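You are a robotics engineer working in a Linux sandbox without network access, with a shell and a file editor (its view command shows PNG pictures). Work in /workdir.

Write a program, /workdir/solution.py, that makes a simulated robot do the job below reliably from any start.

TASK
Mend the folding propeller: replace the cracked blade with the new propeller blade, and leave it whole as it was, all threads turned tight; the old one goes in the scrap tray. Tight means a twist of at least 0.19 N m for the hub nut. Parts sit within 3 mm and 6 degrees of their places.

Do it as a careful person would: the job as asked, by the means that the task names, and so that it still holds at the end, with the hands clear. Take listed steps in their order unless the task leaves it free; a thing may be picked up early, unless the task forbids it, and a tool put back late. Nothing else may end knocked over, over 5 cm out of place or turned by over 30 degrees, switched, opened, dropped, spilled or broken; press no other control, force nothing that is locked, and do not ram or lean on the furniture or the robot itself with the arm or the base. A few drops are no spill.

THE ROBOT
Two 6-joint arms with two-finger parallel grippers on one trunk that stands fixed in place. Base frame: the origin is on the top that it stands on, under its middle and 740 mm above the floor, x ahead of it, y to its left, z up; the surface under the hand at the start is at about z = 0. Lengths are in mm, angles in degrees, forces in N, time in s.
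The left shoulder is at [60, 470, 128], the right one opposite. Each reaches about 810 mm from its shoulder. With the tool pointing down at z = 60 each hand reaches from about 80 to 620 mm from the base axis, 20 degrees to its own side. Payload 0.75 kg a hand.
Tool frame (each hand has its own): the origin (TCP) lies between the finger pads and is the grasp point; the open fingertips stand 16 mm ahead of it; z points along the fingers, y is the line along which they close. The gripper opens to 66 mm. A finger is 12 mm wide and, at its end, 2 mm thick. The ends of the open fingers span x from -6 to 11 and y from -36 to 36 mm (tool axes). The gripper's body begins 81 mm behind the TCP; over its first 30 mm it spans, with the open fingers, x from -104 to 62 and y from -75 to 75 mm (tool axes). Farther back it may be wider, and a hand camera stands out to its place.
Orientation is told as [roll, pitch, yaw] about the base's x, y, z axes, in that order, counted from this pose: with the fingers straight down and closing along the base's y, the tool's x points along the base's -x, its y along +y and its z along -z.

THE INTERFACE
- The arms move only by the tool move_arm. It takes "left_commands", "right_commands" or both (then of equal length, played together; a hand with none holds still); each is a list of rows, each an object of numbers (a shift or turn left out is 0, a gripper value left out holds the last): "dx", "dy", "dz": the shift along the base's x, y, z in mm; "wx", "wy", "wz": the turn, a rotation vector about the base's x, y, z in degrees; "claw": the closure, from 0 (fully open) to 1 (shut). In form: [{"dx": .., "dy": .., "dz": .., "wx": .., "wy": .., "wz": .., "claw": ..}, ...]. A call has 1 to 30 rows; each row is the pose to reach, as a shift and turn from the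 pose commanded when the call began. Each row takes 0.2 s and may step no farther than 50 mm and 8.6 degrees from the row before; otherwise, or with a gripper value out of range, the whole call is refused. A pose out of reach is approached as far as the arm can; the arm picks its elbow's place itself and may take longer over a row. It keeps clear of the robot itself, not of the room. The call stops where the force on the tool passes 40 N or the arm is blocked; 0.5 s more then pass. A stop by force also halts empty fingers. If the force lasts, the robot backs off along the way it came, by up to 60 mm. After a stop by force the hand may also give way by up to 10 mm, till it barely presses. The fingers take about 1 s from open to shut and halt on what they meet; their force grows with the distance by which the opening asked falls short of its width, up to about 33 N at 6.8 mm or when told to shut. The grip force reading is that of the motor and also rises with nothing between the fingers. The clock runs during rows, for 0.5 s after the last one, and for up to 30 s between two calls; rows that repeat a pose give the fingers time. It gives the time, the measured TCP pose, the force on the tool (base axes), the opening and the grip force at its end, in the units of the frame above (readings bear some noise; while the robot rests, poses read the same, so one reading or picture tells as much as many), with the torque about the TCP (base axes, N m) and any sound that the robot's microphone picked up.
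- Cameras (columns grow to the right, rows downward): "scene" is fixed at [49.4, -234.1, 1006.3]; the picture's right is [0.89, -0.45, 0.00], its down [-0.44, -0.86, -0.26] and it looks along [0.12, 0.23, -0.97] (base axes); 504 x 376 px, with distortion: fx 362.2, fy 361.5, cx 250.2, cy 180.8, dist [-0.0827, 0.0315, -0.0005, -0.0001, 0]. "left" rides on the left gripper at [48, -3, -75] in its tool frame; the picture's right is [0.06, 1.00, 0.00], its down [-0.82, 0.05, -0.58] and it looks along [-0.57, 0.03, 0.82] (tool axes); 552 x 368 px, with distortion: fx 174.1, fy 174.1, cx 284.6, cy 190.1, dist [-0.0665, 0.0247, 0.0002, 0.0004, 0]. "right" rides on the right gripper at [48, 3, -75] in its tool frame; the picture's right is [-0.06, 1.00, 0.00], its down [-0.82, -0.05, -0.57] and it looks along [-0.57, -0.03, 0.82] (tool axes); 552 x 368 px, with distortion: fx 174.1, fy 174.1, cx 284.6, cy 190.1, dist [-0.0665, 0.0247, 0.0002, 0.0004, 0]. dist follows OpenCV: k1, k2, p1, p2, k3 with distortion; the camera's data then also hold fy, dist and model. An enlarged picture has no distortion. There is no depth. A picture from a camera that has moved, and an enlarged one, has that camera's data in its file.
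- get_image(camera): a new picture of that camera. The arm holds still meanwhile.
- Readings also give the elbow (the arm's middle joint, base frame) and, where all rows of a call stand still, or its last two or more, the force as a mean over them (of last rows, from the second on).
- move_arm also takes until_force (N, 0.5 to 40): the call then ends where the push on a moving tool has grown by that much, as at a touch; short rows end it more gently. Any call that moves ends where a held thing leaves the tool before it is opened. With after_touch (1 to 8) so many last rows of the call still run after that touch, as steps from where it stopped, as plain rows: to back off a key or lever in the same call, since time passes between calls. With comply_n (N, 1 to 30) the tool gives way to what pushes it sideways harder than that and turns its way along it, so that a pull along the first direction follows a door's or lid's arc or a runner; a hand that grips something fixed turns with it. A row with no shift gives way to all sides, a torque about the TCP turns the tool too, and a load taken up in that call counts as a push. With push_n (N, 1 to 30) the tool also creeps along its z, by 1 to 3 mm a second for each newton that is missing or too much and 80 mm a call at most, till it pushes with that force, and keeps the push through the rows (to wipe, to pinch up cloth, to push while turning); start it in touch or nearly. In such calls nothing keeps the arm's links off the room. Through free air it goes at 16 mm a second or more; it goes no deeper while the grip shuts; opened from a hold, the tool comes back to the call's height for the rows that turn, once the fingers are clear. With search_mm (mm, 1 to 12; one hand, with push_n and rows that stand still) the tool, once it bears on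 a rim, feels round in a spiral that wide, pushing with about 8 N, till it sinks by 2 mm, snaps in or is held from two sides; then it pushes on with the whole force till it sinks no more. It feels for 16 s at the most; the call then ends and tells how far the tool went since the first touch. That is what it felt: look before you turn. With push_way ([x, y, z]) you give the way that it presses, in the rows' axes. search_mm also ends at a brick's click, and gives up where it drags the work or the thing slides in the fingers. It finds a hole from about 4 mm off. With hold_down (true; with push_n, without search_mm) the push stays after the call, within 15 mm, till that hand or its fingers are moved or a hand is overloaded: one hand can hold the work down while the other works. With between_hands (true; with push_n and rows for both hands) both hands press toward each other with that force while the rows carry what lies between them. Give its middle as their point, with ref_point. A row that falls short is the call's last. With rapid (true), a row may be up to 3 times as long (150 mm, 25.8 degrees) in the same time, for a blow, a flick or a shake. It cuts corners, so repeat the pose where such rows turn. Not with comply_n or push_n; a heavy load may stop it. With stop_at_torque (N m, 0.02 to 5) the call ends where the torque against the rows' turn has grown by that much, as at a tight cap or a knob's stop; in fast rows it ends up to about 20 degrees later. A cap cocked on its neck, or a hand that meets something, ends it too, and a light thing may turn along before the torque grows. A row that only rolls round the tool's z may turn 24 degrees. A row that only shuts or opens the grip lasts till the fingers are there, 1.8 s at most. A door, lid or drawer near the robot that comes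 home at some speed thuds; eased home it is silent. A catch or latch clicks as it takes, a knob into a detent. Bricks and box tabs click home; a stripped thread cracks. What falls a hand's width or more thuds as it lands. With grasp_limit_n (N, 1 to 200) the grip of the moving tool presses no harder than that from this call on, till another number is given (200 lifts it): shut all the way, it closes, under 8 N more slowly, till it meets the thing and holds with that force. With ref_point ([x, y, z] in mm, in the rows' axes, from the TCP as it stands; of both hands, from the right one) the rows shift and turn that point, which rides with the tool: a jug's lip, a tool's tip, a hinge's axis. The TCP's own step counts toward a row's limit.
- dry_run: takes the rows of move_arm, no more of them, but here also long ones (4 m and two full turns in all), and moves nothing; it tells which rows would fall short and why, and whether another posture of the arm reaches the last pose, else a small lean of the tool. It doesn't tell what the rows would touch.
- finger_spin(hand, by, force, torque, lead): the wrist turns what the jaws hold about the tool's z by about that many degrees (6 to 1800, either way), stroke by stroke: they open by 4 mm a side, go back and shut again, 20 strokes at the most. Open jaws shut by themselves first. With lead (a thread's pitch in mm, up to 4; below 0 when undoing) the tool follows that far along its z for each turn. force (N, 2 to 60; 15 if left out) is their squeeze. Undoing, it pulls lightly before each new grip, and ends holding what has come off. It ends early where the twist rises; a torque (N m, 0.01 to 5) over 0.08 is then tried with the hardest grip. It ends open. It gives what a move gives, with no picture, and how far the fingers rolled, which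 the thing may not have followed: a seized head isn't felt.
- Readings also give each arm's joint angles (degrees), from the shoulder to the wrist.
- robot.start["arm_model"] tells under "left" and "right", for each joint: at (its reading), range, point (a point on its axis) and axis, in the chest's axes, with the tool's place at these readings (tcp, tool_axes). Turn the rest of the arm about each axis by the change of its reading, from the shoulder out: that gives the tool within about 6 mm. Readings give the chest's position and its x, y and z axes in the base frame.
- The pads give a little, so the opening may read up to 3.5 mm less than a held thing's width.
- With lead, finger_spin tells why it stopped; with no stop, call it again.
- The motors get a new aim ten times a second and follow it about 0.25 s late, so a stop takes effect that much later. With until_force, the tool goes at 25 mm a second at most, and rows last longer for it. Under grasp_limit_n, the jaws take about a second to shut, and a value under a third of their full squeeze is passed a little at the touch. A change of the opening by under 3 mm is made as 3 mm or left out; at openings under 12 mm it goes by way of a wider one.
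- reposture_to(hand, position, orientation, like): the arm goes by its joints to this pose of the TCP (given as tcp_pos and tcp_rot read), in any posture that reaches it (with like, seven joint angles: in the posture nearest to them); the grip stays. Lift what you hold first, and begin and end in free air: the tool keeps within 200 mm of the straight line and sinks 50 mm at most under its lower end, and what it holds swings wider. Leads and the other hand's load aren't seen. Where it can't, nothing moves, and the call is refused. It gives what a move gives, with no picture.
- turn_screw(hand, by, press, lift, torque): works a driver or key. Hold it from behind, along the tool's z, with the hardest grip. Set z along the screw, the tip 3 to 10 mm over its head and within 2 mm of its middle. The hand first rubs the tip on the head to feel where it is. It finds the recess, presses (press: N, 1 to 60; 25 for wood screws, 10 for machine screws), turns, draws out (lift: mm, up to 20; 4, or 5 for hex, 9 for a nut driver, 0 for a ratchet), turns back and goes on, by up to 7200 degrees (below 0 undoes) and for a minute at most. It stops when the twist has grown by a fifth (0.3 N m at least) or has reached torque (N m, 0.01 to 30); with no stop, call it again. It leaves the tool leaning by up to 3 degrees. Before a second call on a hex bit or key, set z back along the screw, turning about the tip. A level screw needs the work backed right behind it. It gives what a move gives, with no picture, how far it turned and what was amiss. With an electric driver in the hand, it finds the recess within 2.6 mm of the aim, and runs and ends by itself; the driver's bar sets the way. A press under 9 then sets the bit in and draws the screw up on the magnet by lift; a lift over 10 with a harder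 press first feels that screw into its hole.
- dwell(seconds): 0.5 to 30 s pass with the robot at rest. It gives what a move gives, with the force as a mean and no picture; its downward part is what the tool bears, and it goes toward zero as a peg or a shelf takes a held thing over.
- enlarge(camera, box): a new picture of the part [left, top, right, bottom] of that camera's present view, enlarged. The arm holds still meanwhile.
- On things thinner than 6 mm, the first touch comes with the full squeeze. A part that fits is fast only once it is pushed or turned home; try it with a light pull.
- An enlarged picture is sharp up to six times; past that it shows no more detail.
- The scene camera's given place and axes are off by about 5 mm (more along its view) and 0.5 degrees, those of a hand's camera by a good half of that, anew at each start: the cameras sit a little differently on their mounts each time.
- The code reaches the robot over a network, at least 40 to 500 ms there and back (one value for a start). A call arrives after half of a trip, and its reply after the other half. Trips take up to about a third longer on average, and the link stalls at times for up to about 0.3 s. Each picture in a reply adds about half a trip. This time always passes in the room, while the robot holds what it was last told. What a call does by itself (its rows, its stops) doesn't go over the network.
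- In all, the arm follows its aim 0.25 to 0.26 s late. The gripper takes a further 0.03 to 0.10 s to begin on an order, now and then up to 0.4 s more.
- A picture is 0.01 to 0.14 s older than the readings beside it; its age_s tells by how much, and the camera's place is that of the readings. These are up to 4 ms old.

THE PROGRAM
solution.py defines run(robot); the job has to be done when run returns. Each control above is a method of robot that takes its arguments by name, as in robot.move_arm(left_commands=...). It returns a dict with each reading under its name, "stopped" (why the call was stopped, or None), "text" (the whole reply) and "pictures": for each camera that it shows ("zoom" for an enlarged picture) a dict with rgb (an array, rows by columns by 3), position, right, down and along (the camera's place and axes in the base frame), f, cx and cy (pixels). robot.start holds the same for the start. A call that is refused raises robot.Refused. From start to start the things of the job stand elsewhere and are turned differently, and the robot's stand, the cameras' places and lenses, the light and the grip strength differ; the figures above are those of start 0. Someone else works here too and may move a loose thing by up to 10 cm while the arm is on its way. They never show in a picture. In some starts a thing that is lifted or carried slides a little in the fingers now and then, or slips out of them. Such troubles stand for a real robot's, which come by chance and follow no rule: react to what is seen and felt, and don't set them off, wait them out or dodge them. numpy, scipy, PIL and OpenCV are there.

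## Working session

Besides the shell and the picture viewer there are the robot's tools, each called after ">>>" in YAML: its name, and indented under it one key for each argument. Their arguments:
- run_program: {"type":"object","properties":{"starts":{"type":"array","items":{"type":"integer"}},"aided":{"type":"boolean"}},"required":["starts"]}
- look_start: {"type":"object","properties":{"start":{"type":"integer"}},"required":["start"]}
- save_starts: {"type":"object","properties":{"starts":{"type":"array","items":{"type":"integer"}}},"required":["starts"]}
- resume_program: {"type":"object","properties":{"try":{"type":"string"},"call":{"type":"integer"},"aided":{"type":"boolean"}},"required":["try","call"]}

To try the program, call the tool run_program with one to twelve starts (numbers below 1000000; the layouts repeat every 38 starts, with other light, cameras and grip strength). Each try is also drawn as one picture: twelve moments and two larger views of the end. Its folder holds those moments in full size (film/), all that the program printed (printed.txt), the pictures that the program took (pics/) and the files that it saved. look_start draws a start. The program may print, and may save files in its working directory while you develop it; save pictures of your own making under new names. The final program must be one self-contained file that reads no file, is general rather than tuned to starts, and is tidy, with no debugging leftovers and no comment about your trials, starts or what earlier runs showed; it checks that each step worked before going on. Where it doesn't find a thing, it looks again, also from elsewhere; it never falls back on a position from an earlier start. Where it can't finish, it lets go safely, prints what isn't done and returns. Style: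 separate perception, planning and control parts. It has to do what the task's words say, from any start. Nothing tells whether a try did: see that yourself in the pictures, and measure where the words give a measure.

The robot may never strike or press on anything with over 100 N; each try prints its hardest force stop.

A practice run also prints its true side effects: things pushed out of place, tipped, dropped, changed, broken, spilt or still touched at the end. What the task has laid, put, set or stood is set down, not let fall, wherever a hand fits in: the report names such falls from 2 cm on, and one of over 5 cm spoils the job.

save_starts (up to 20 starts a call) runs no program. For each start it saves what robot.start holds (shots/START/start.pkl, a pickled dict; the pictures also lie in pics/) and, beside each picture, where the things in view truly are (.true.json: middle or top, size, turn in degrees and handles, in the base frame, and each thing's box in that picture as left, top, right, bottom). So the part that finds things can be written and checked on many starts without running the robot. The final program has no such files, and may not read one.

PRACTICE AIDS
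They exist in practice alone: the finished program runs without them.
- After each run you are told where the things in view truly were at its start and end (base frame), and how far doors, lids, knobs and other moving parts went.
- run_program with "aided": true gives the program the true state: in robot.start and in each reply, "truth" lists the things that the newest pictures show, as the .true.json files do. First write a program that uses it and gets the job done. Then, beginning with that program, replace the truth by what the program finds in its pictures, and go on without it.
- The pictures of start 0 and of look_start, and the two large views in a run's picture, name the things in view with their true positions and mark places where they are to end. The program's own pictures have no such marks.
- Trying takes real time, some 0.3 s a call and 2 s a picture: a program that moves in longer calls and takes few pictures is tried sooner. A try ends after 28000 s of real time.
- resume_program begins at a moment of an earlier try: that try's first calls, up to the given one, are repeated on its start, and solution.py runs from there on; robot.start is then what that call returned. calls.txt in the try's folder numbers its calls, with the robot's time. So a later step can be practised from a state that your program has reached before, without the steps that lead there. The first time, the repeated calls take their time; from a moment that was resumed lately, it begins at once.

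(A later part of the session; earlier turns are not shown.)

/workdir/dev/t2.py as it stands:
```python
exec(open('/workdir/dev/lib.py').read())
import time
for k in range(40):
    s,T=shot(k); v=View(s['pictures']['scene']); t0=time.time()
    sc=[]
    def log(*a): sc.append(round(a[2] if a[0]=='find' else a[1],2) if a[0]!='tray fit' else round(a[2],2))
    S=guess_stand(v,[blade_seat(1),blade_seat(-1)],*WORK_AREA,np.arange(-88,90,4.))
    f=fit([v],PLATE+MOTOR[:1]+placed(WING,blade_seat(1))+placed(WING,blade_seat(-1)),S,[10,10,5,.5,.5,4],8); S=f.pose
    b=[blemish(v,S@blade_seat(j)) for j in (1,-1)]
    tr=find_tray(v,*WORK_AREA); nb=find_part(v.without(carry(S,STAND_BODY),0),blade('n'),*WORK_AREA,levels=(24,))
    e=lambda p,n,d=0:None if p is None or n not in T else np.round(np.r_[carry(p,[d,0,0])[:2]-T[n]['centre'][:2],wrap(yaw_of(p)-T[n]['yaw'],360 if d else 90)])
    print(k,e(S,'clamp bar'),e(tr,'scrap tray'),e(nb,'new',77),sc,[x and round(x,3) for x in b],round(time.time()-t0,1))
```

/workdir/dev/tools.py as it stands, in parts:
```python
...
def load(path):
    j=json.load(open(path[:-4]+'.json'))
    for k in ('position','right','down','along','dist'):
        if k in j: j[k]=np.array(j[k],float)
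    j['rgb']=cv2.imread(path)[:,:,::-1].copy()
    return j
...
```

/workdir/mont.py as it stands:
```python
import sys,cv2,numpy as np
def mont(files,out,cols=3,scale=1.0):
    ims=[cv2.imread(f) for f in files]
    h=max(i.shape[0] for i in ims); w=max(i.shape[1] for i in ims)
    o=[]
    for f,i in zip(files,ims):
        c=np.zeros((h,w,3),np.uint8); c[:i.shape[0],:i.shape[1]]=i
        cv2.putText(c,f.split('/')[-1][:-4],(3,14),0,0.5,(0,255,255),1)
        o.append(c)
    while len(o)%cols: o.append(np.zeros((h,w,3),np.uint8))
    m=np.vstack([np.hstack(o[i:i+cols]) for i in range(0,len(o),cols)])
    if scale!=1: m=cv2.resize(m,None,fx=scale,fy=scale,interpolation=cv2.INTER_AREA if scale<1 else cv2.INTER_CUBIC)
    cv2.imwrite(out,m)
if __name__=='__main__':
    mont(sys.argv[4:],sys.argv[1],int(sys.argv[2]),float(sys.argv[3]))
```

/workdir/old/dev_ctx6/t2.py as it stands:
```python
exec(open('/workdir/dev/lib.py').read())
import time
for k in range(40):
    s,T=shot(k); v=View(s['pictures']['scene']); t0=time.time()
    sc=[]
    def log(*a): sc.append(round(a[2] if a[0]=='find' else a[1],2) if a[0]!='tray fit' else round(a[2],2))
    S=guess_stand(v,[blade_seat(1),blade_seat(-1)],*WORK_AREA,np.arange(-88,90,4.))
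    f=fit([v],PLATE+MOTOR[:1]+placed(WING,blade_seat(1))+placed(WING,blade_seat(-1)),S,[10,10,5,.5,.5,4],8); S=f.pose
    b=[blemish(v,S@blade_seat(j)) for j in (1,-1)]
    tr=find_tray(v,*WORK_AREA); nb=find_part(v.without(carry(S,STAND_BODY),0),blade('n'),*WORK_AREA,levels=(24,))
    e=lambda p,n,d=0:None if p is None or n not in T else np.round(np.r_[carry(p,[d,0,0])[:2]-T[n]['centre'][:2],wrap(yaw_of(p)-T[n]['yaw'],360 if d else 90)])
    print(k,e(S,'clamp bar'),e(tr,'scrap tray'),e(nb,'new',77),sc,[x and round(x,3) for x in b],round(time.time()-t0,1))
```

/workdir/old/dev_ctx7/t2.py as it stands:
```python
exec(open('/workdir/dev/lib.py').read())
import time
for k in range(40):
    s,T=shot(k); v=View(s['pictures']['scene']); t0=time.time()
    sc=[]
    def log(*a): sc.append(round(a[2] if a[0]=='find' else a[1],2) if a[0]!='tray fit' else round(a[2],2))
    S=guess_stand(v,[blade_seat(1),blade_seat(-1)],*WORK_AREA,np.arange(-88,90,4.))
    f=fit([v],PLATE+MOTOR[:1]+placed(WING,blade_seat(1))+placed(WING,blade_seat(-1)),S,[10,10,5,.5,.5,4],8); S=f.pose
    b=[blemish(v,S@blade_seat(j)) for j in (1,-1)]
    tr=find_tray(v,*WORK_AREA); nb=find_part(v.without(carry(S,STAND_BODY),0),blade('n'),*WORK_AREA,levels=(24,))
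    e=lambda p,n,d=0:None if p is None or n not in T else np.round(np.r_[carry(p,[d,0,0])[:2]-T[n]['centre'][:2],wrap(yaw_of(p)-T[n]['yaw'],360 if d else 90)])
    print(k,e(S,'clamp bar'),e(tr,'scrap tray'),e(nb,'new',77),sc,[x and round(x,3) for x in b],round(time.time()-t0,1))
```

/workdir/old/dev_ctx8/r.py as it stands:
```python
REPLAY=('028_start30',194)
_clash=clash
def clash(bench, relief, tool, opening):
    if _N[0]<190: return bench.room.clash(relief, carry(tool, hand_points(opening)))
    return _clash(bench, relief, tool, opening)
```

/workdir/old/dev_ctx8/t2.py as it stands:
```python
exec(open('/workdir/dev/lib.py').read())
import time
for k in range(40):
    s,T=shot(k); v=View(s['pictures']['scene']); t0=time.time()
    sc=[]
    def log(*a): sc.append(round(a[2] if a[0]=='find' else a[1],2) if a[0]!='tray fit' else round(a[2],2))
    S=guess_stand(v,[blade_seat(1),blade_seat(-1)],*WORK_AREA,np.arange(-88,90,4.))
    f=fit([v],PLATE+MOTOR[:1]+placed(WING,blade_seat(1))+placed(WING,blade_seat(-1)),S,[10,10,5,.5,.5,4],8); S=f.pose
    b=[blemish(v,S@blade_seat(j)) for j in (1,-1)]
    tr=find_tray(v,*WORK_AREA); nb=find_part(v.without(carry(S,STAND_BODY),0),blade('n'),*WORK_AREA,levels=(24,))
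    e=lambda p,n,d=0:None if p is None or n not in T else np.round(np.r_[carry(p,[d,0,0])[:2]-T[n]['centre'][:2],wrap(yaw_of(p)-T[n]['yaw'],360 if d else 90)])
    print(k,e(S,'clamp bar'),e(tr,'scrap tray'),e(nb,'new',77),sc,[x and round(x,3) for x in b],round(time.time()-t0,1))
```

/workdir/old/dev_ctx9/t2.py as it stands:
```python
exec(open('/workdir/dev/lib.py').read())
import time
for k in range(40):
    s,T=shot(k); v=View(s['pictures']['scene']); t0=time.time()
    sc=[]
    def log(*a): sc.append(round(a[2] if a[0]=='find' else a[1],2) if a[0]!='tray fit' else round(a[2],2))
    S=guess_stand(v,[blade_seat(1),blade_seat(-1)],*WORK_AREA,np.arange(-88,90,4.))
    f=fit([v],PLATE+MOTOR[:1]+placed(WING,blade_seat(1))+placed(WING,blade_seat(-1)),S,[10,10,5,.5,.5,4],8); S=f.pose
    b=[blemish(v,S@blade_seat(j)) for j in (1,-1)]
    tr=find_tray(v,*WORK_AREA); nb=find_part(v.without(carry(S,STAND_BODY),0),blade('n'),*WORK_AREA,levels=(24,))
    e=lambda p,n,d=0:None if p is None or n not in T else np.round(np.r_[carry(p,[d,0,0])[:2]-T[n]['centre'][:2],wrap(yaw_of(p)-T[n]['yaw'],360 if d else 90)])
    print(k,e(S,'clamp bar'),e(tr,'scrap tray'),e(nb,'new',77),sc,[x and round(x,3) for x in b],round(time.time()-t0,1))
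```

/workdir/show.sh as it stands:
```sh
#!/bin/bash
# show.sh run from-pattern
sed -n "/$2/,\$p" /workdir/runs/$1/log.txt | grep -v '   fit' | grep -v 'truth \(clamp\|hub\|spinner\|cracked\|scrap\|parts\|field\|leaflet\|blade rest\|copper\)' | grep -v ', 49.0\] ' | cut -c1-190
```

```bash
cd /workdir; ./show.sh 048_start143 'fit the new blade' | grep -v ' press ' | head -150; cat runs/048_start143/printed.txt
```

```text
#212 ===== fit the new blade 392.20
#214 find new blade [0.92, 0.92, 0.92, 0.92, 0.5, 0.5]
#214    truth propeller blade [146.0, 313.0, 28.0] 16.00 0
#217 find new blade [0.96, 0.94, 0.93, 0.92, 0.54, 0.5]
#217    truth propeller blade [146.0, 313.0, 28.0] 16.00 0
#217 grip new blade left [20.5  0.  17.5  0.   0.   0. ] [ 79.13 289.78  25.01  -0.13  -2.18  16.01] 22.21
#220 find new blade [0.95, 0.94, 0.92, 0.92, 0.53, 0.44]
#220    truth propeller blade [146.0, 313.0, 28.0] 16.00 0
#224 close new blade [ 76.88 286.62  28.07  -0.33   0.53  14.98] [ 0.33  0.19 -0.59 -0.32  0.05 -0.14] 0.98 362 [0.04 0.04 0.23 0.34 0.16 0.05]
#228 shut on new blade left [ 96.16 291.98  45.89  -0.46   1.04  15.29] F [-0.2, -5.2, 0.7] T [-0.13, -0.1, -0.02] w 16.60 g 33.10 t 432.70
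#231    unsure [-0.06  0.3   0.72  0.05  0.14  0.19] 0.70 0.58
#231 load new blade [19.62  0.3  18.9  -0.11 -0.43  0.49] [-0.07  0.3   0.72  0.03  0.07  0.18] 0.70 205 [0.03 0.02 0.13 0.22 0.26 0.13]
#232 DROP ('new blade', 1, 'carry', 0.32) [ 90.89 242.64 117.34  -1.87   0.54  -2.54]
#235 TROUBLE the held thing left the tool 443.20
#235    truth propeller blade [161.0, 251.0, 2.0] 15.00 177
#241 find new blade [0.91, 0.88, 0.77, 0.76, 0.64, 0.63, 0.47, 0.45, 0.41]
#241    truth propeller blade [161.0, 251.0, 2.0] 15.00 177
#245 uprightness 0.80 172 0.92 193
#245    truth propeller blade [161.0, 251.0, 2.0] 15.00 177
#248 uprightness 0.75 175 0.91 205
#248    truth propeller blade [161.0, 251.0, 2.0] 15.00 177
#248 grip new blade left [  0.08   0.    18.4    0.   -20.     0.  ] [ 95.71 229.44   5.6   -1.36  -0.15  14.29] 10.18
#251 find new blade [0.83, 0.81, 0.65, 0.64, 0.46, 0.46, 0.45, 0.43, 0.4]
#251    truth propeller blade [161.0, 251.0, 2.0] 15.00 177
#255 close new blade [ 89.23 223.36   3.85  -0.9    3.32  13.77] [-0.28  0.07 -0.07 -0.24  0.27 -0.15] 0.88 329 [0.11 0.06 0.18 0.5  0.16 0.06]
#259 shut on new blade left [ 91.85 221.41  30.53  -1.45 -16.94  13.7 ] F [-1.5, -2.7, -7.2] T [-0.08, -0.04, -0.03] w 0.00 g 25.50 t 486.20
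#259 TROUBLE the new blade is not in the fingers 486.20
#259    truth propeller blade [161.0, 250.0, 2.0] 14.00 177
#266 find new blade [0.89, 0.87, 0.76, 0.75, 0.62, 0.61, 0.46, 0.45, 0.44]
#266    truth propeller blade [161.0, 250.0, 2.0] 14.00 177
#270 uprightness 0.80 171 0.89 187
#270    truth propeller blade [161.0, 250.0, 2.0] 14.00 177
#273 uprightness 0.73 169 0.89 199
#273    truth propeller blade [161.0, 250.0, 2.0] 14.00 177
#273 grip new blade left [  0.08   0.    18.4    0.   -20.     0.  ] [ 94.52 228.27   1.58  -0.66   0.83  13.8 ] 10.11
#276 find new blade [0.82, 0.81, 0.64, 0.63, 0.44, 0.43, 0.43, 0.43, 0.39]
#276    truth propeller blade [161.0, 250.0, 2.0] 14.00 177
#280 close new blade [ 89.02 223.23   3.7   -0.6    3.42  12.99] [ 1.07 -0.58 -1.03  0.04 -0.11  0.39] 0.90 335 [0.1  0.05 0.17 0.49 0.15 0.06]
#284 STOPPED move_arm stopped in row 4 (left hand): the force on the tool passed its limit at 40 N (the readings are from after the 
#285 TROUBLE the left arm did not get there: stopped in row 4 (left hand): the force on the tool passed its limit at 40 N (the readings are from after the stop); the commanded pose is now th
#285    truth propeller blade [162.0, 249.0, 2.0] 13.00 178
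#292 find new blade [0.89, 0.88, 0.77, 0.76, 0.62, 0.62, 0.45, 0.45, 0.45]
#292    truth propeller blade [162.0, 249.0, 2.0] 13.00 177
#296 uprightness 0.75 164 1.00 208
#296    truth propeller blade [162.0, 249.0, 2.0] 13.00 177
#296 grip new blade left [  0.08   0.    18.4    0.   -20.     0.  ] [ 94.4  228.12   0.95  -0.68   0.52  13.35] 10.12
#299 find new blade [0.83, 0.83, 0.64, 0.63, 0.46, 0.44, 0.43, 0.43, 0.39]
#299    truth propeller blade [162.0, 249.0, 2.0] 13.00 177
#303 close new blade [ 88.94 223.39   3.84  -1.12   3.36  12.41] [-0.24 -0.23  0.08 -0.51  0.22 -0.21] 0.90 340 [0.1  0.06 0.18 0.5  0.15 0.06]
#311 shut on new blade left [ 90.11 223.15  22.99  -1.79 -16.29  12.44] F [-2.7, -2.6, 4.1] T [0.37, -0.06, 0.14] w 19.80 g 32.80 t 587.70
#314 load new blade [ 6.78  0.15 19.12 -0.88 19.7  -1.17] [ 0.36  0.15  1.07 -0.11  0.07 -0.52] 0.62 163 [0.11 0.05 0.29 0.44 0.23 0.17]
#314 turnover [-39.15 168.03   0.     0.     0.   -30.32] 6.57 212
#317 over left [ 11.52 139.63 172.14   0.07  85.28 -29.64] F [-0.7, -1.7, 2.8] T [-0.12, -0.38, 0.27] w 19.80 g 33.30 t 601.50
#317    truth propeller blade [-39.0, 173.0, 111.0] 143.00 62
#317    truth propeller blade [192.0, 148.0, 54.0] 69.00 7
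#319 STOPPED move_arm stopped in row 11 (left hand): the force on the tool passed its limit at 50 N (the readings are from after the
#320 TROUBLE the left arm did not get there: stopped in row 11 (left hand): the force on the tool passed its limit at 50 N (the readings are from after the stop); the commanded pose is now t
#320    truth propeller blade [-21.0, 165.0, 74.0] 137.00 53
#320    truth propeller blade [192.0, 148.0, 54.0] 69.00 7
#322 heard: thud
#325 STOPPED move_arm stopped in row 5 (left hand): the force on the tool passed its limit at 45 N (the readings are from after the 
#328 find new blade [0.86, 0.85, 0.84, 0.83, 0.44, 0.43]
#328    truth propeller blade [-17.0, 145.0, 4.0] 146.00 0
#328    truth propeller blade [192.0, 148.0, 54.0] 69.00 7
#331 find new blade [0.89, 0.89, 0.75, 0.75, 0.61, 0.6, 0.52, 0.51, 0.42]
#331    truth propeller blade [-17.0, 145.0, 4.0] 146.00 0
#331    truth propeller blade [192.0, 148.0, 54.0] 69.00 7
#335 uprightness 0.89 192 0.76 169
#335    truth propeller blade [-17.0, 145.0, 4.0] 146.00 0
#335    truth propeller blade [192.0, 148.0, 54.0] 69.00 7
#338 uprightness 0.93 190 0.80 163
#338    truth propeller blade [-17.0, 145.0, 4.0] 146.00 0
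#338    truth propeller blade [192.0, 148.0, 54.0] 69.00 7
#338 grip new blade left [  17.24    0.     17.93    0.    -15.   -180.  ] [ 53.47  92.71   0.63   0.48   0.51 144.93] 29.14
#338 drag [-52.95 163.45  18.46   0.     0.   -90.32] [-22.96  55.43   0.  ]
#349 drag from left [-53.81 161.82  21.51  -0.08  -0.77 -90.58] F [2.0, 5.4, 18.1] T [-0.36, 0.0, 0.04] w 0.00 g 23.50 t 663.00
#349    truth propeller blade [-19.0, 142.0, 4.0] 146.00 0
#349    truth propeller blade [192.0, 148.0, 54.0] 69.00 7
#350 drag to left [-77.1  216.48  22.27  -0.42  -0.94 -90.25] F [-2.9, -11.8, 2.5] T [0.36, -0.3, -0.09] w 0.00 g 22.90 t 667.60
#350    truth propeller blade [-40.0, 196.0, 4.0] 145.00 0
#350    truth propeller blade [192.0, 148.0, 54.0] 69.00 7
#354 find new blade [0.9, 0.89, 0.76, 0.75, 0.62, 0.61, 0.52, 0.44, 0.44]
#354    truth propeller blade [-40.0, 197.0, 4.0] 145.00 0
#354    truth propeller blade [192.0, 148.0, 54.0] 69.00 7
#358 uprightness 0.81 174 0.74 164
#358    truth propeller blade [-40.0, 197.0, 4.0] 145.00 0
#358    truth propeller blade [192.0, 148.0, 54.0] 69.00 7
#361 uprightness 0.85 175 0.76 158
#361    truth propeller blade [-40.0, 197.0, 4.0] 145.00 0
#361    truth propeller blade [192.0, 148.0, 54.0] 69.00 7
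#361 grip new blade left [20.5  0.  17.5  0.   0.   0. ] [ 27.79 144.02   4.24   0.83  -0.51 144.08] 0.00
#364 find new blade [0.86, 0.86, 0.65, 0.65, 0.46, 0.46, 0.45, 0.44, 0.37]
#364    truth propeller blade [-40.0, 197.0, 4.0] 145.00 0
#364    truth propeller blade [192.0, 148.0, 54.0] 69.00 7
#368 close new blade [ 27.24 142.4    3.93   0.41   0.41 143.76] [-1.16  0.04 -0.47  0.09  0.09 -0.33] 0.90 334 [0.06 0.05 0.22 0.35 0.27 0.05]
#373 shut on new blade left [ 11.14 154.57  21.05   0.4    0.64 144.13] F [-2.1, -1.4, 0.1] T [0.21, -0.09, -0.01] w 16.30 g 32.90 t 709.00
#376 load new blade [19.31  0.29 18.52 -0.32 -0.24  0.5 ] [-0.67  0.29  1.17 -0.3  -0.01  0.14] 0.93 273 [0.03 0.04 0.13 0.39 0.1  0.06]
#379 load new blade [19.34  0.23 18.83 -0.08 -0.7   0.5 ] [ 0.03 -0.07  0.31  0.24 -0.46  0.  ] 0.77 226 [0.05 0.05 0.19 0.49 0.23 0.09]
#379 bearing [-0.76  0.47 -0.37 -0.11  0.    0.09] 0.97 566 [0.04 0.14 0.1  0.21 0.07 0.04]
#382    unsure [ 0.02 -0.   -0.07 -0.04  0.53  0.  ] 0.59 0.88
#382 load new blade [19.34  0.22 18.75 -0.09 -0.66  0.5 ] [-0.   -0.01 -0.08 -0.01  0.04  0.  ] 0.59 173 [0.06 0.03 0.2  0.26 0.29 0.26]
#382 bearing [ 0.7  -0.33  0.48  0.02 -0.05  0.04] 0.97 553 [0.03 0.13 0.08 0.19 0.07 0.04]
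#385    unsure [ 0.03  0.06 -0.03 -0.42  0.21  0.08] 0.56 0.71
#385 load new blade [19.36  0.25 18.71 -0.17 -0.63  0.52] [ 0.03  0.03 -0.04 -0.09  0.03  0.02] 0.56 164 [0.07 0.03 0.2  0.26 0.28 0.19]
#385 bearing [ 0.07  0.28 -0.16 -0.02  0.01  0.03] 0.99 555 [0.03 0.11 0.07 0.17 0.06 0.04]
#388 load new blade [19.35  0.28 18.69 -0.53 -0.39  0.62] [-0.01  0.04 -0.01 -0.36  0.24  0.09] 0.59 174 [0.07 0.05 0.2  0.48 0.4  0.14]
#388 bearing [-0.03  0.52 -1.05  0.05  0.05 -0.05] 0.98 551 [0.03 0.11 0.07 0.17 0.06 0.04]
#388 line up [-0.1  -0.75  1.61 -0.4   0.44  0.01]
#391 load new blade [18.8   0.35 18.51 -1.37 -6.76  0.6 ] [-0.55  0.06 -0.18 -0.77 -6.38 -0.07] 0.50 147 [0.11 0.08 0.23 0.67 1.14 0.96]
#391 bearing [ 0.15 -0.69  1.48 -0.01 -0.03  0.07] 0.98 541 [0.03 0.1  0.06 0.15 0.06 0.04]
#391 slid left [176.78   3.09  67.71  -0.48   1.09 -89.72] F [-0.9, 0.9, 4.7] T [0.44, 0.01, -0.05] w 16.60 g 32.40 t 732.50
#391    miss [-0.16  0.07 10.44  5.68  0.84 -0.1 ]
#392 pressed left [177.2    1.28  63.02  -1.07   6.6  -89.83] F [-4.9, 21.8, 8.0] T [-0.4, -0.17, -0.09] w 16.60 g 32.90 t 736.50
#392    miss [-0.43  0.23 -1.79  0.17  0.23 -0.02]
#393 pressed left [176.99   1.25  62.93  -0.98   6.3  -89.85] F [-2.3, 10.4, 19.1] T [-0.07, -0.19, -0.04] w 16.60 g 33.00 t 738.50
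#393    miss [-0.25  0.34 -1.59  0.48  0.33  0.01]
#398 bearing [-0.9  -0.72  0.85  0.14 -0.21 -0.21] 0.95 564 [0.03 0.08 0.08 0.13 0.07 0.04]
#398 seat new blade (45.0,) [ 0.18 -0.42 45.09 -0.41 -0.3  -0.08] 0.76 270
#398 ===== keep the good blade in its place 743.30
#401 bearing [ 0.78 -0.04 -1.59 -0.08 -0.    0.13] 0.83 490 [0.07 0.22 0.33 0.19 0.17 0.06]
#403 bearing [-0.07  0.83 -0.42 -0.24  0.16 -0.01] 0.85 746 [0.04 0.14 0.15 0.15 0.08 0.04]
#403 seat good blade (np.float64(45.0), np.float64(51.0), np.float64(57.0)) [ 0.02  0.49 47.25 -0.1   0.65  0.1 ] 0.49 141
#403 on stand [-0.12  0.81  3.83 -3.29  1.64  1.26]
#403 ===== fit the clamp bar 749.20
#403 grip clamp bar left [ 3.  0. 18.  0.  0.  0.] [268.38 186.72  -2.38   0.06  -0.29 -90.68] 0.00
#406 find clamp bar [0.88, 0.63, 0.59]
#410 close clamp bar [268.91 187.81  -1.94   0.26   0.21 -91.12] [-0.5  -0.6  -0.16 -0.07 -0.44 -0.21] 0.91 369 [0.09 0.06 0.18 0.39 0.7  0.07]
#415 shut on clamp bar left [270.34 183.84  16.5    1.25  -0.07 -91.44] F [3.9, -3.7, 1.2] T [0.41, 0.23, 0.01] w 23.20 g 32.70 t 769.40
#418 load clamp bar [ 4.03 -0.11 18.98  1.43  0.29 -0.08] [ 0.08 -0.11  0.57  0.45  0.    0.23] 0.80 258 [0.04 0.06 0.1  0.48 0.22 0.05]
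#421 load clamp bar [ 4.1  -0.1  19.04  1.32  0.83 -0.04] [ 0.07  0.01  0.06 -0.11  0.53  0.04] 0.76 245 [0.04 0.06 0.11 0.48 0.23 0.05]
#421 bearing [ 0.02  0.09 -0.08  0.02 -0.01 -0.04] 0.71 318 [0.05 0.13 0.18 0.16 0.12 0.06]
#424 load clamp bar [ 4.11 -0.09 19.1   1.27  0.94 -0.05] [ 0.01  0.01  0.06 -0.05  0.11 -0.01] 0.77 247 [0.04 0.06 0.11 0.51 0.25 0.05]
#424 bearing [ 0.18 -0.3  -0.16  0.22  0.04  0.05] 0.70 331 [0.04 0.12 0.14 0.15 0.11 0.06]
#428 load clamp bar [ 4.12 -0.1  19.09  1.37  0.88 -0.07] [ 0.   -0.   -0.02  0.1  -0.05 -0.02] 0.77 247 [0.04 0.06 0.11 0.5  0.24 0.05]
#428 bearing [-0.13 -0.68  1.59  0.1  -0.09  0.03] 0.72 329 [0.05 0.12 0.14 0.16 0.11 0.07]
#428 line up [ 0.01  0.49 -1.31  0.04 -0.1   0.01]
#431 load clamp bar [ 4.1  -0.11 19.1   1.27  0.85 -0.05] [-0.01 -0.01  0.01 -0.1  -0.03  0.02] 0.80 255 [0.04 0.06 0.11 0.49 0.24 0.05]
#431 bearing [ 0.43  0.85 -1.16 -0.14  0.06  0.07] 0.70 353 [0.04 0.11 0.11 0.15 0.09 0.07]
#431 slid left [176.31  45.23  96.42   1.09  -0.98 -90.33] F [-0.6, -2.8, 6.1] T [0.42, 0.05, -0.06] w 23.20 g 32.50 t 788.30
#431    miss [ 0.28 -0.7   8.75  0.12 -0.18 -0.06]
#432 pressed left [176.09  44.82  71.75   1.53  -1.1  -90.49] F [0.2, 5.0, 9.7] T [-0.1, 0.09, -0.05] w 23.20 g 33.00 t 793.80
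#432    miss [ 0.33 -0.24  0.42  0.25  0.26  0.1 ]
#437 bearing [-0.66 -0.47  0.32  0.11 -0.06  0.  ] 0.80 682 [0.04 0.1  0.1  0.14 0.07 0.04]
#437 seat clamp bar (53.0,) [ 0.13  0.2  53.43  0.87  0.2   0.09] 0.91 308
#437 ===== start the hub nut 798.60
#437 grip hub nut left [ 1.   0.  19.5  0.   0.   0. ] [ 87.31 166.12   1.89   0.03  -0.93 -90.32] 0.00
#440 find hub nut [0.9, 0.51, 0.46]
#444 close hub nut [ 88.32 166.33   2.26  -0.26   1.03 -90.33] [-0.42 -0.34 -0.8   1.06  0.21  0.  ] 0.84 306 [0.1  0.18 0.23 0.41 0.43 0.17]
#449 shut on hub nut left [ 89.14 165.53  21.37  -0.02   0.83 -90.75] F [0.2, -2.7, 0.7] T [0.04, 0.02, 0.0] w 24.60 g 33.30 t 819.30
#452    unsure [-0.17 -0.04  0.49  0.28 -0.53 -0.  ] 0.82 0.45
drops [('new blade', 1, 'carry', 0.32), ('clamp bar', 1, 'carry', 0.98)]
Could not take the clamp bar off: the held thing left the tool.
Could not fit the new blade: the held thing left the tool.
Could not fit the new blade: the new blade is not in the fingers.
Could not fit the new blade: the left arm did not get there: stopped in row 4 (left hand): the force on the tool passed its limit at 40 N (the readings are from after the stop); the commanded pose is now the measured one.
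Could not fit the new blade: the left arm did not get there: stopped in row 11 (left hand): the force on the tool passed its limit at 50 N (the readings are from after the stop); the commanded pose is now the measured one.
Looking further: the left arm did not get there: stopped in row 5 (left hand): the force on the tool passed its limit at 45 N (the readings are from after the stop); the commanded pose is now the measured one.
The propeller is mended.
```

```bash
cd /workdir/runs/048_start143; ls pics | head -5; ls v3[0-4]*png v40*png; grep -n 'truth propeller' log.txt | awk '{print $1,$5,$6,$7,$8,$9}' | uniq -f1 | head -40; python3 /workdir/mont.py /tmp/m.png 2 1 v401_bearing.png v403_seat.png v335_side.png v328_find.png
```

```text
000_left.json
000_left.png
000_right.json
000_right.png
000_scene.json
v303_close.png
v314_load.png
v328_find.png
v331_find.png
v335_side.png
v338_side.png
v401_bearing.png
v403_bearing.png
v403_seat.png
v406_find.png
105:#139 [146.0, 313.0, 28.0] 16.00 0
106:#139 [165.0, 153.0, 49.0] 90.00 0
178:#214 [146.0, 313.0, 28.0] 16.00 0
179:#214 [165.0, 153.0, 49.0] 90.00 0
191:#217 [146.0, 313.0, 28.0] 16.00 0
192:#217 [165.0, 153.0, 49.0] 90.00 0
203:#220 [146.0, 313.0, 28.0] 16.00 0
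204:#220 [165.0, 153.0, 49.0] 90.00 0
213:#235 [161.0, 251.0, 2.0] 15.00 177
214:#235 [165.0, 152.0, 49.0] 90.00 0
233:#241 [161.0, 251.0, 2.0] 15.00 177
234:#241 [165.0, 152.0, 49.0] 90.00 0
238:#245 [161.0, 251.0, 2.0] 15.00 177
239:#245 [165.0, 152.0, 49.0] 90.00 0
241:#248 [161.0, 251.0, 2.0] 15.00 177
242:#248 [165.0, 152.0, 49.0] 90.00 0
251:#251 [161.0, 251.0, 2.0] 15.00 177
252:#251 [165.0, 152.0, 49.0] 90.00 0
258:#259 [161.0, 250.0, 2.0] 14.00 177
259:#259 [165.0, 152.0, 49.0] 90.00 0
276:#266 [161.0, 250.0, 2.0] 14.00 177
277:#266 [165.0, 152.0, 49.0] 90.00 0
281:#270 [161.0, 250.0, 2.0] 14.00 177
282:#270 [165.0, 152.0, 49.0] 90.00 0
284:#273 [161.0, 250.0, 2.0] 14.00 177
285:#273 [165.0, 152.0, 49.0] 90.00 0
294:#276 [161.0, 250.0, 2.0] 14.00 177
295:#276 [165.0, 152.0, 49.0] 90.00 0
301:#285 [162.0, 249.0, 2.0] 13.00 178
302:#285 [165.0, 152.0, 49.0] 90.00 0
319:#292 [162.0, 249.0, 2.0] 13.00 177
320:#292 [165.0, 152.0, 49.0] 90.00 0
324:#296 [162.0, 249.0, 2.0] 13.00 177
325:#296 [165.0, 152.0, 49.0] 90.00 0
334:#299 [162.0, 249.0, 2.0] 13.00 177
335:#299 [165.0, 152.0, 49.0] 90.00 0
343:#317 [-39.0, 173.0, 111.0] 143.00 62
344:#317 [192.0, 148.0, 54.0] 69.00 7
347:#320 [-21.0, 165.0, 74.0] 137.00 53
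348:#320 [192.0, 148.0, 54.0] 69.00 7
```

View /tmp/m.png

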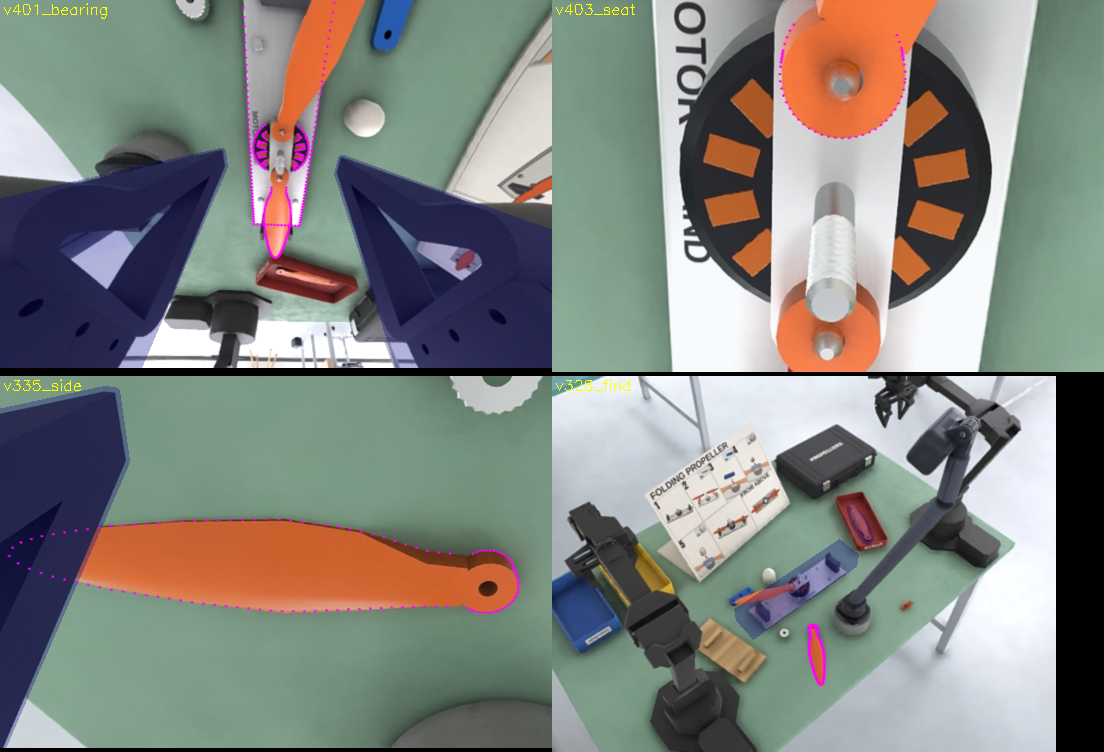

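```bash
cd /workdir/runs; python3 /workdir/mont.py /tmp/m.png 3 0.9 048_start142/v178_find.png 048_start142/v513_close.png 048_start142/v523_load.png 048_start142/v535_load.png 048_start149/v185_close.png 048_start149/v198_load.png 048_start149/v200_tray.png 048_start149/v217_load.png 048_start142/v528_tray.png
```

```text
(no output)
```

View /tmp/m.png

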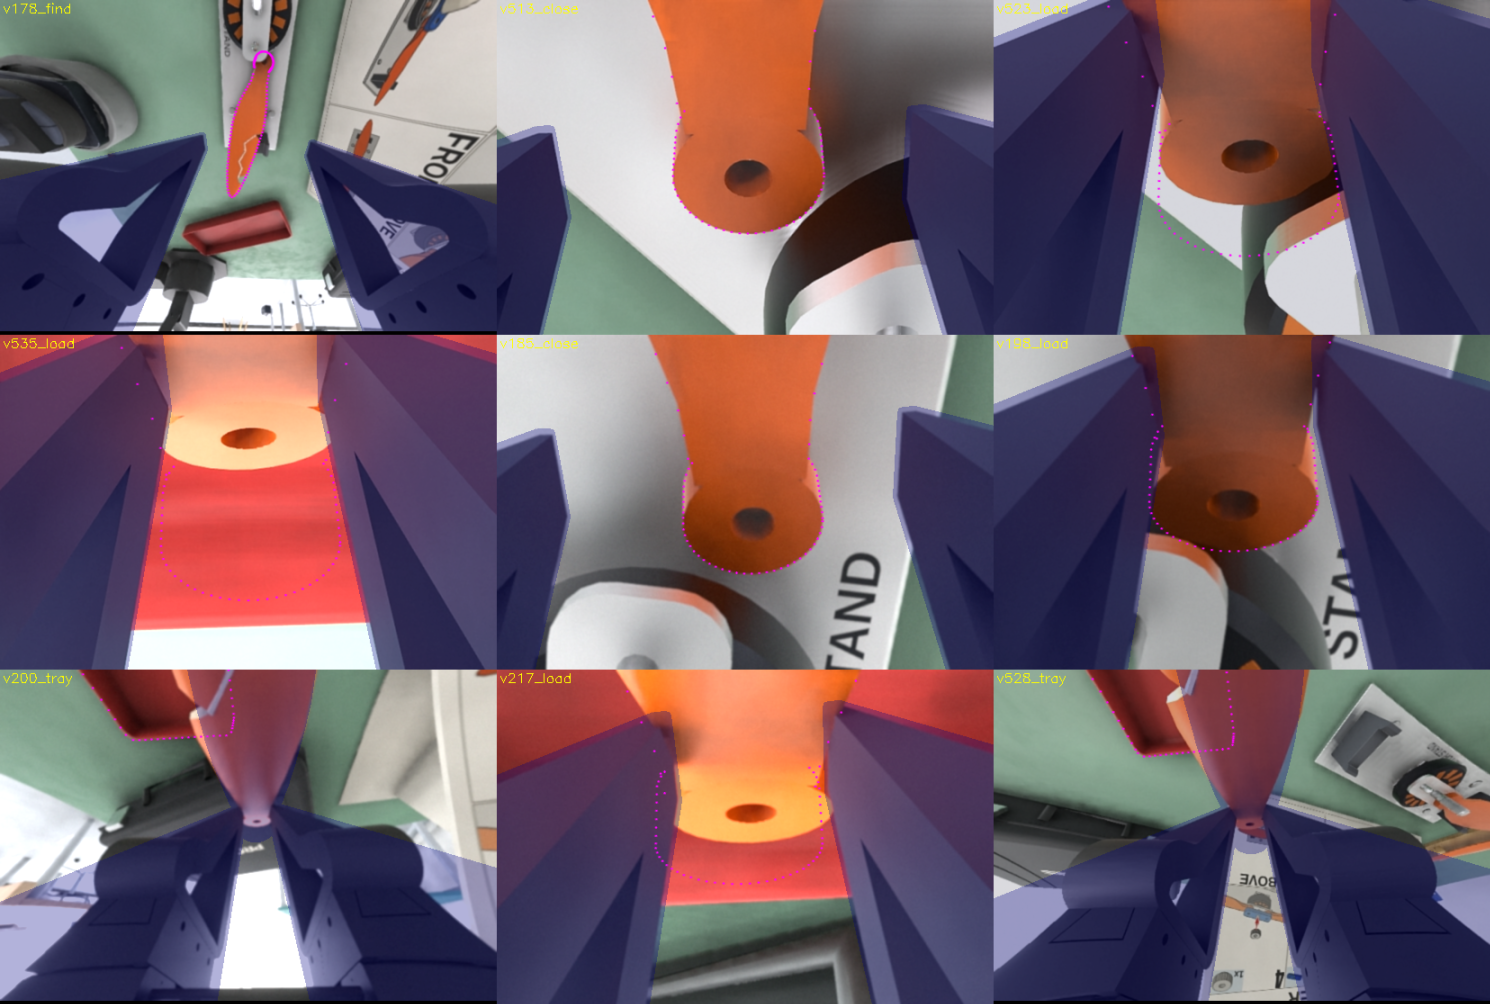

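```bash
cd /workdir; cp -r dev old/dev_ctx10; cat dev/r.py dev/ed.py; ls shots | wc -l; python3 - <<'E'
import glob,json,numpy as np
P=[]
for f in glob.glob('/workdir/shots/*/pics/*scene.true.json')+glob.glob('/workdir/shots/*/*scene.true.json'):
    d=json.load(open(f)); d=d if isinstance(d,list) else d.get('things',d)
    for t in d:
        if 'scrap' in t['name']: P.append(t.get('centre') or t.get('middle'))
P=np.array(P); print(len(P),P.min(0),P.max(0))
E
grep -h 'seat good blade\|seat new blade' runs/04[678]*/log.txt | awk '{print $3,$(NF-1),$NF}' | sort -k2 -n | head -20;  grep -h ' load ' runs/046*/log.txt | sed 's/\[[^]]*\]//g' | awk '{print $3,$4,$(NF-1),$NF}' | sort -k3 -n | head
```

```text
REPLAY=('035_start77',194)
def sub(f,a,b):
    f='/workdir/dev/'+f; s=open(f).read(); assert s.count(a)==1,(f,a,s.count(a)); open(f,'w').write(s.replace(a,b))
def between(f,a,b,new):
    f='/workdir/dev/'+f; s=open(f).read(); assert s.count(a)==1,(a,s.count(a)); i=s.index(a); j=s.index(b,i+1) if b else len(s); open(f,'w').write(s[:i]+new+s[j:])
100
good 0.49 141
new 0.51 185
new 0.52 220
new 0.53 206
new 0.56 234
new 0.62 214
new 0.62 215
new 0.65 224
new 0.65 235
new 0.65 240
new 0.68 249
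new 0.69 238
new 0.69 238
new 0.69 240
new 0.70 243
new 0.70 246
new 0.71 245
new 0.71 248
new 0.72 252
new 0.73 253
new blade 0.25 70
hub nut 0.33 90
hub nut 0.35 94
hub nut 0.36 95
hub nut 0.37 97
hub nut 0.37 99
spinner 0.37 0.37 90
spinner 0.38 0.38 84
spinner 0.38 0.38 89
hub nut 0.39 101Traceback (most recent call last):
  File "<stdin>", line 7, in <module>
ValueError: setting an array element with a sequence. The requested array has an inhomogeneous shape after 1 dimensions. The detected shape was (199,) + inhomogeneous part.
```

```bash
cd /workdir; python3 - <<'E'
import glob,json,numpy as np
P=[]
for f in glob.glob('/workdir/shots/*/pics/*scene.true.json')+glob.glob('/workdir/shots/*/*scene.true.json'):
    d=json.load(open(f)); d=d if isinstance(d,list) else d.get('things',d)
    for t in d:
        if 'scrap' in t['name'] and t.get('centre'): P.append(t.get('centre'))
P=np.array(P); print(len(P),P.min(0),P.max(0))
E
grep -h ' load ' runs/046*/log.txt | grep 'new blade' | sed 's/\[[^]]*\]//g' | awk '{print $(NF-1),$NF}' | sort -n | head -5; grep -l ' load new blade.* 0.25 70' runs/046*/log.txt; grep -h -B3 -A6 ' load new blade.* 0.25 70' runs/046*/log.txt | cut -c1-200; cat /tmp/t2.py; ls /tmp/*.py
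```

```text
99 [ 130. -392.   14.] [313.   6.  14.]
0.25 70
0.46 123
0.46 137
0.47 139
0.48 142
runs/046_start136/log.txt
#240 bearing [ 0.25 -0.69 -0.21 -0.16 -0.1   0.01] 0.95 534 [0.03 0.1  0.07 0.15 0.07 0.04]
#240 line up [-0.17  0.64  0.16  0.51  0.1  -0.21]
#243    unsure [ 0.27 -0.05 -0.54  0.06 -0.13 -0.09] 0.26 3.35
#243 load new blade [21.28 -0.26 12.64 -0.55 14.85 -0.46] [ 0.31 -0.05 -0.59  0.01 -0.   -0.01] 0.25 70 [0.21 0.05 0.33 0.29 0.3  0.3 ]
#243 bearing [ 0.39 -0.17  0.02  0.01 -0.01  0.06] 0.94 520 [0.03 0.09 0.05 0.13 0.06 0.04]
#243 slid left [226.54 -89.22  64.36  -0.63 -14.58 -90.46] F [-0.5, 3.4, 2.4] T [-0.05, 0.04, 0.0] w 17.20 g 32.80 t 460.00
#243    miss [ 0.32 -0.81 13.23 -0.28 -0.17  0.12]
#244 pressed left [226.65 -90.03  62.43  -0.31 -15.07 -90.51] F [3.1, -9.5, 18.2] T [0.54, 0.22, 0.01] w 17.00 g 33.00 t 463.60
#244    miss [0.13 0.15 0.31 0.21 0.13 0.08]
#249 bearing [-0.53 -0.23  1.37  0.   -0.1  -0.01] 0.88 524 [0.03 0.1  0.07 0.15 0.06 0.04]
import pickle,sys
R=pickle.load(open(f'/workdir/runs/{sys.argv[1]}/rec.pkl','rb'))
for a in sys.argv[2:]:
    lo,hi=map(int,a.split('-'))
    for n in range(lo,hi+1):
        name,kw,r=R[n]; c=kw.get('left_commands') or kw.get('right_commands') or [{}]
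        s='right' if 'right_commands' in kw else 'left'
        print(n,name,len(c),{k:round(v,2) for k,v in c[-1].items()},r.get(s+'_tcp_pos'),r.get(s+'_force'),r.get(s+'_gripper_width'),(r.get('stopped') or '')[:20])
    print()
/tmp/a.py
/tmp/a2.py
/tmp/e.py
/tmp/e1.py
/tmp/e2.py
/tmp/e3.py
/tmp/end.py
/tmp/final.py
/tmp/h.py
/tmp/hook.py
/tmp/lib_old.py
/tmp/p1_vision.py
/tmp/p2_shapes.py
/tmp/p3_find.py
/tmp/p4_arm.py
/tmp/t.py
/tmp/t1.py
/tmp/t2.py
/tmp/t3.py
/tmp/wb.py
```

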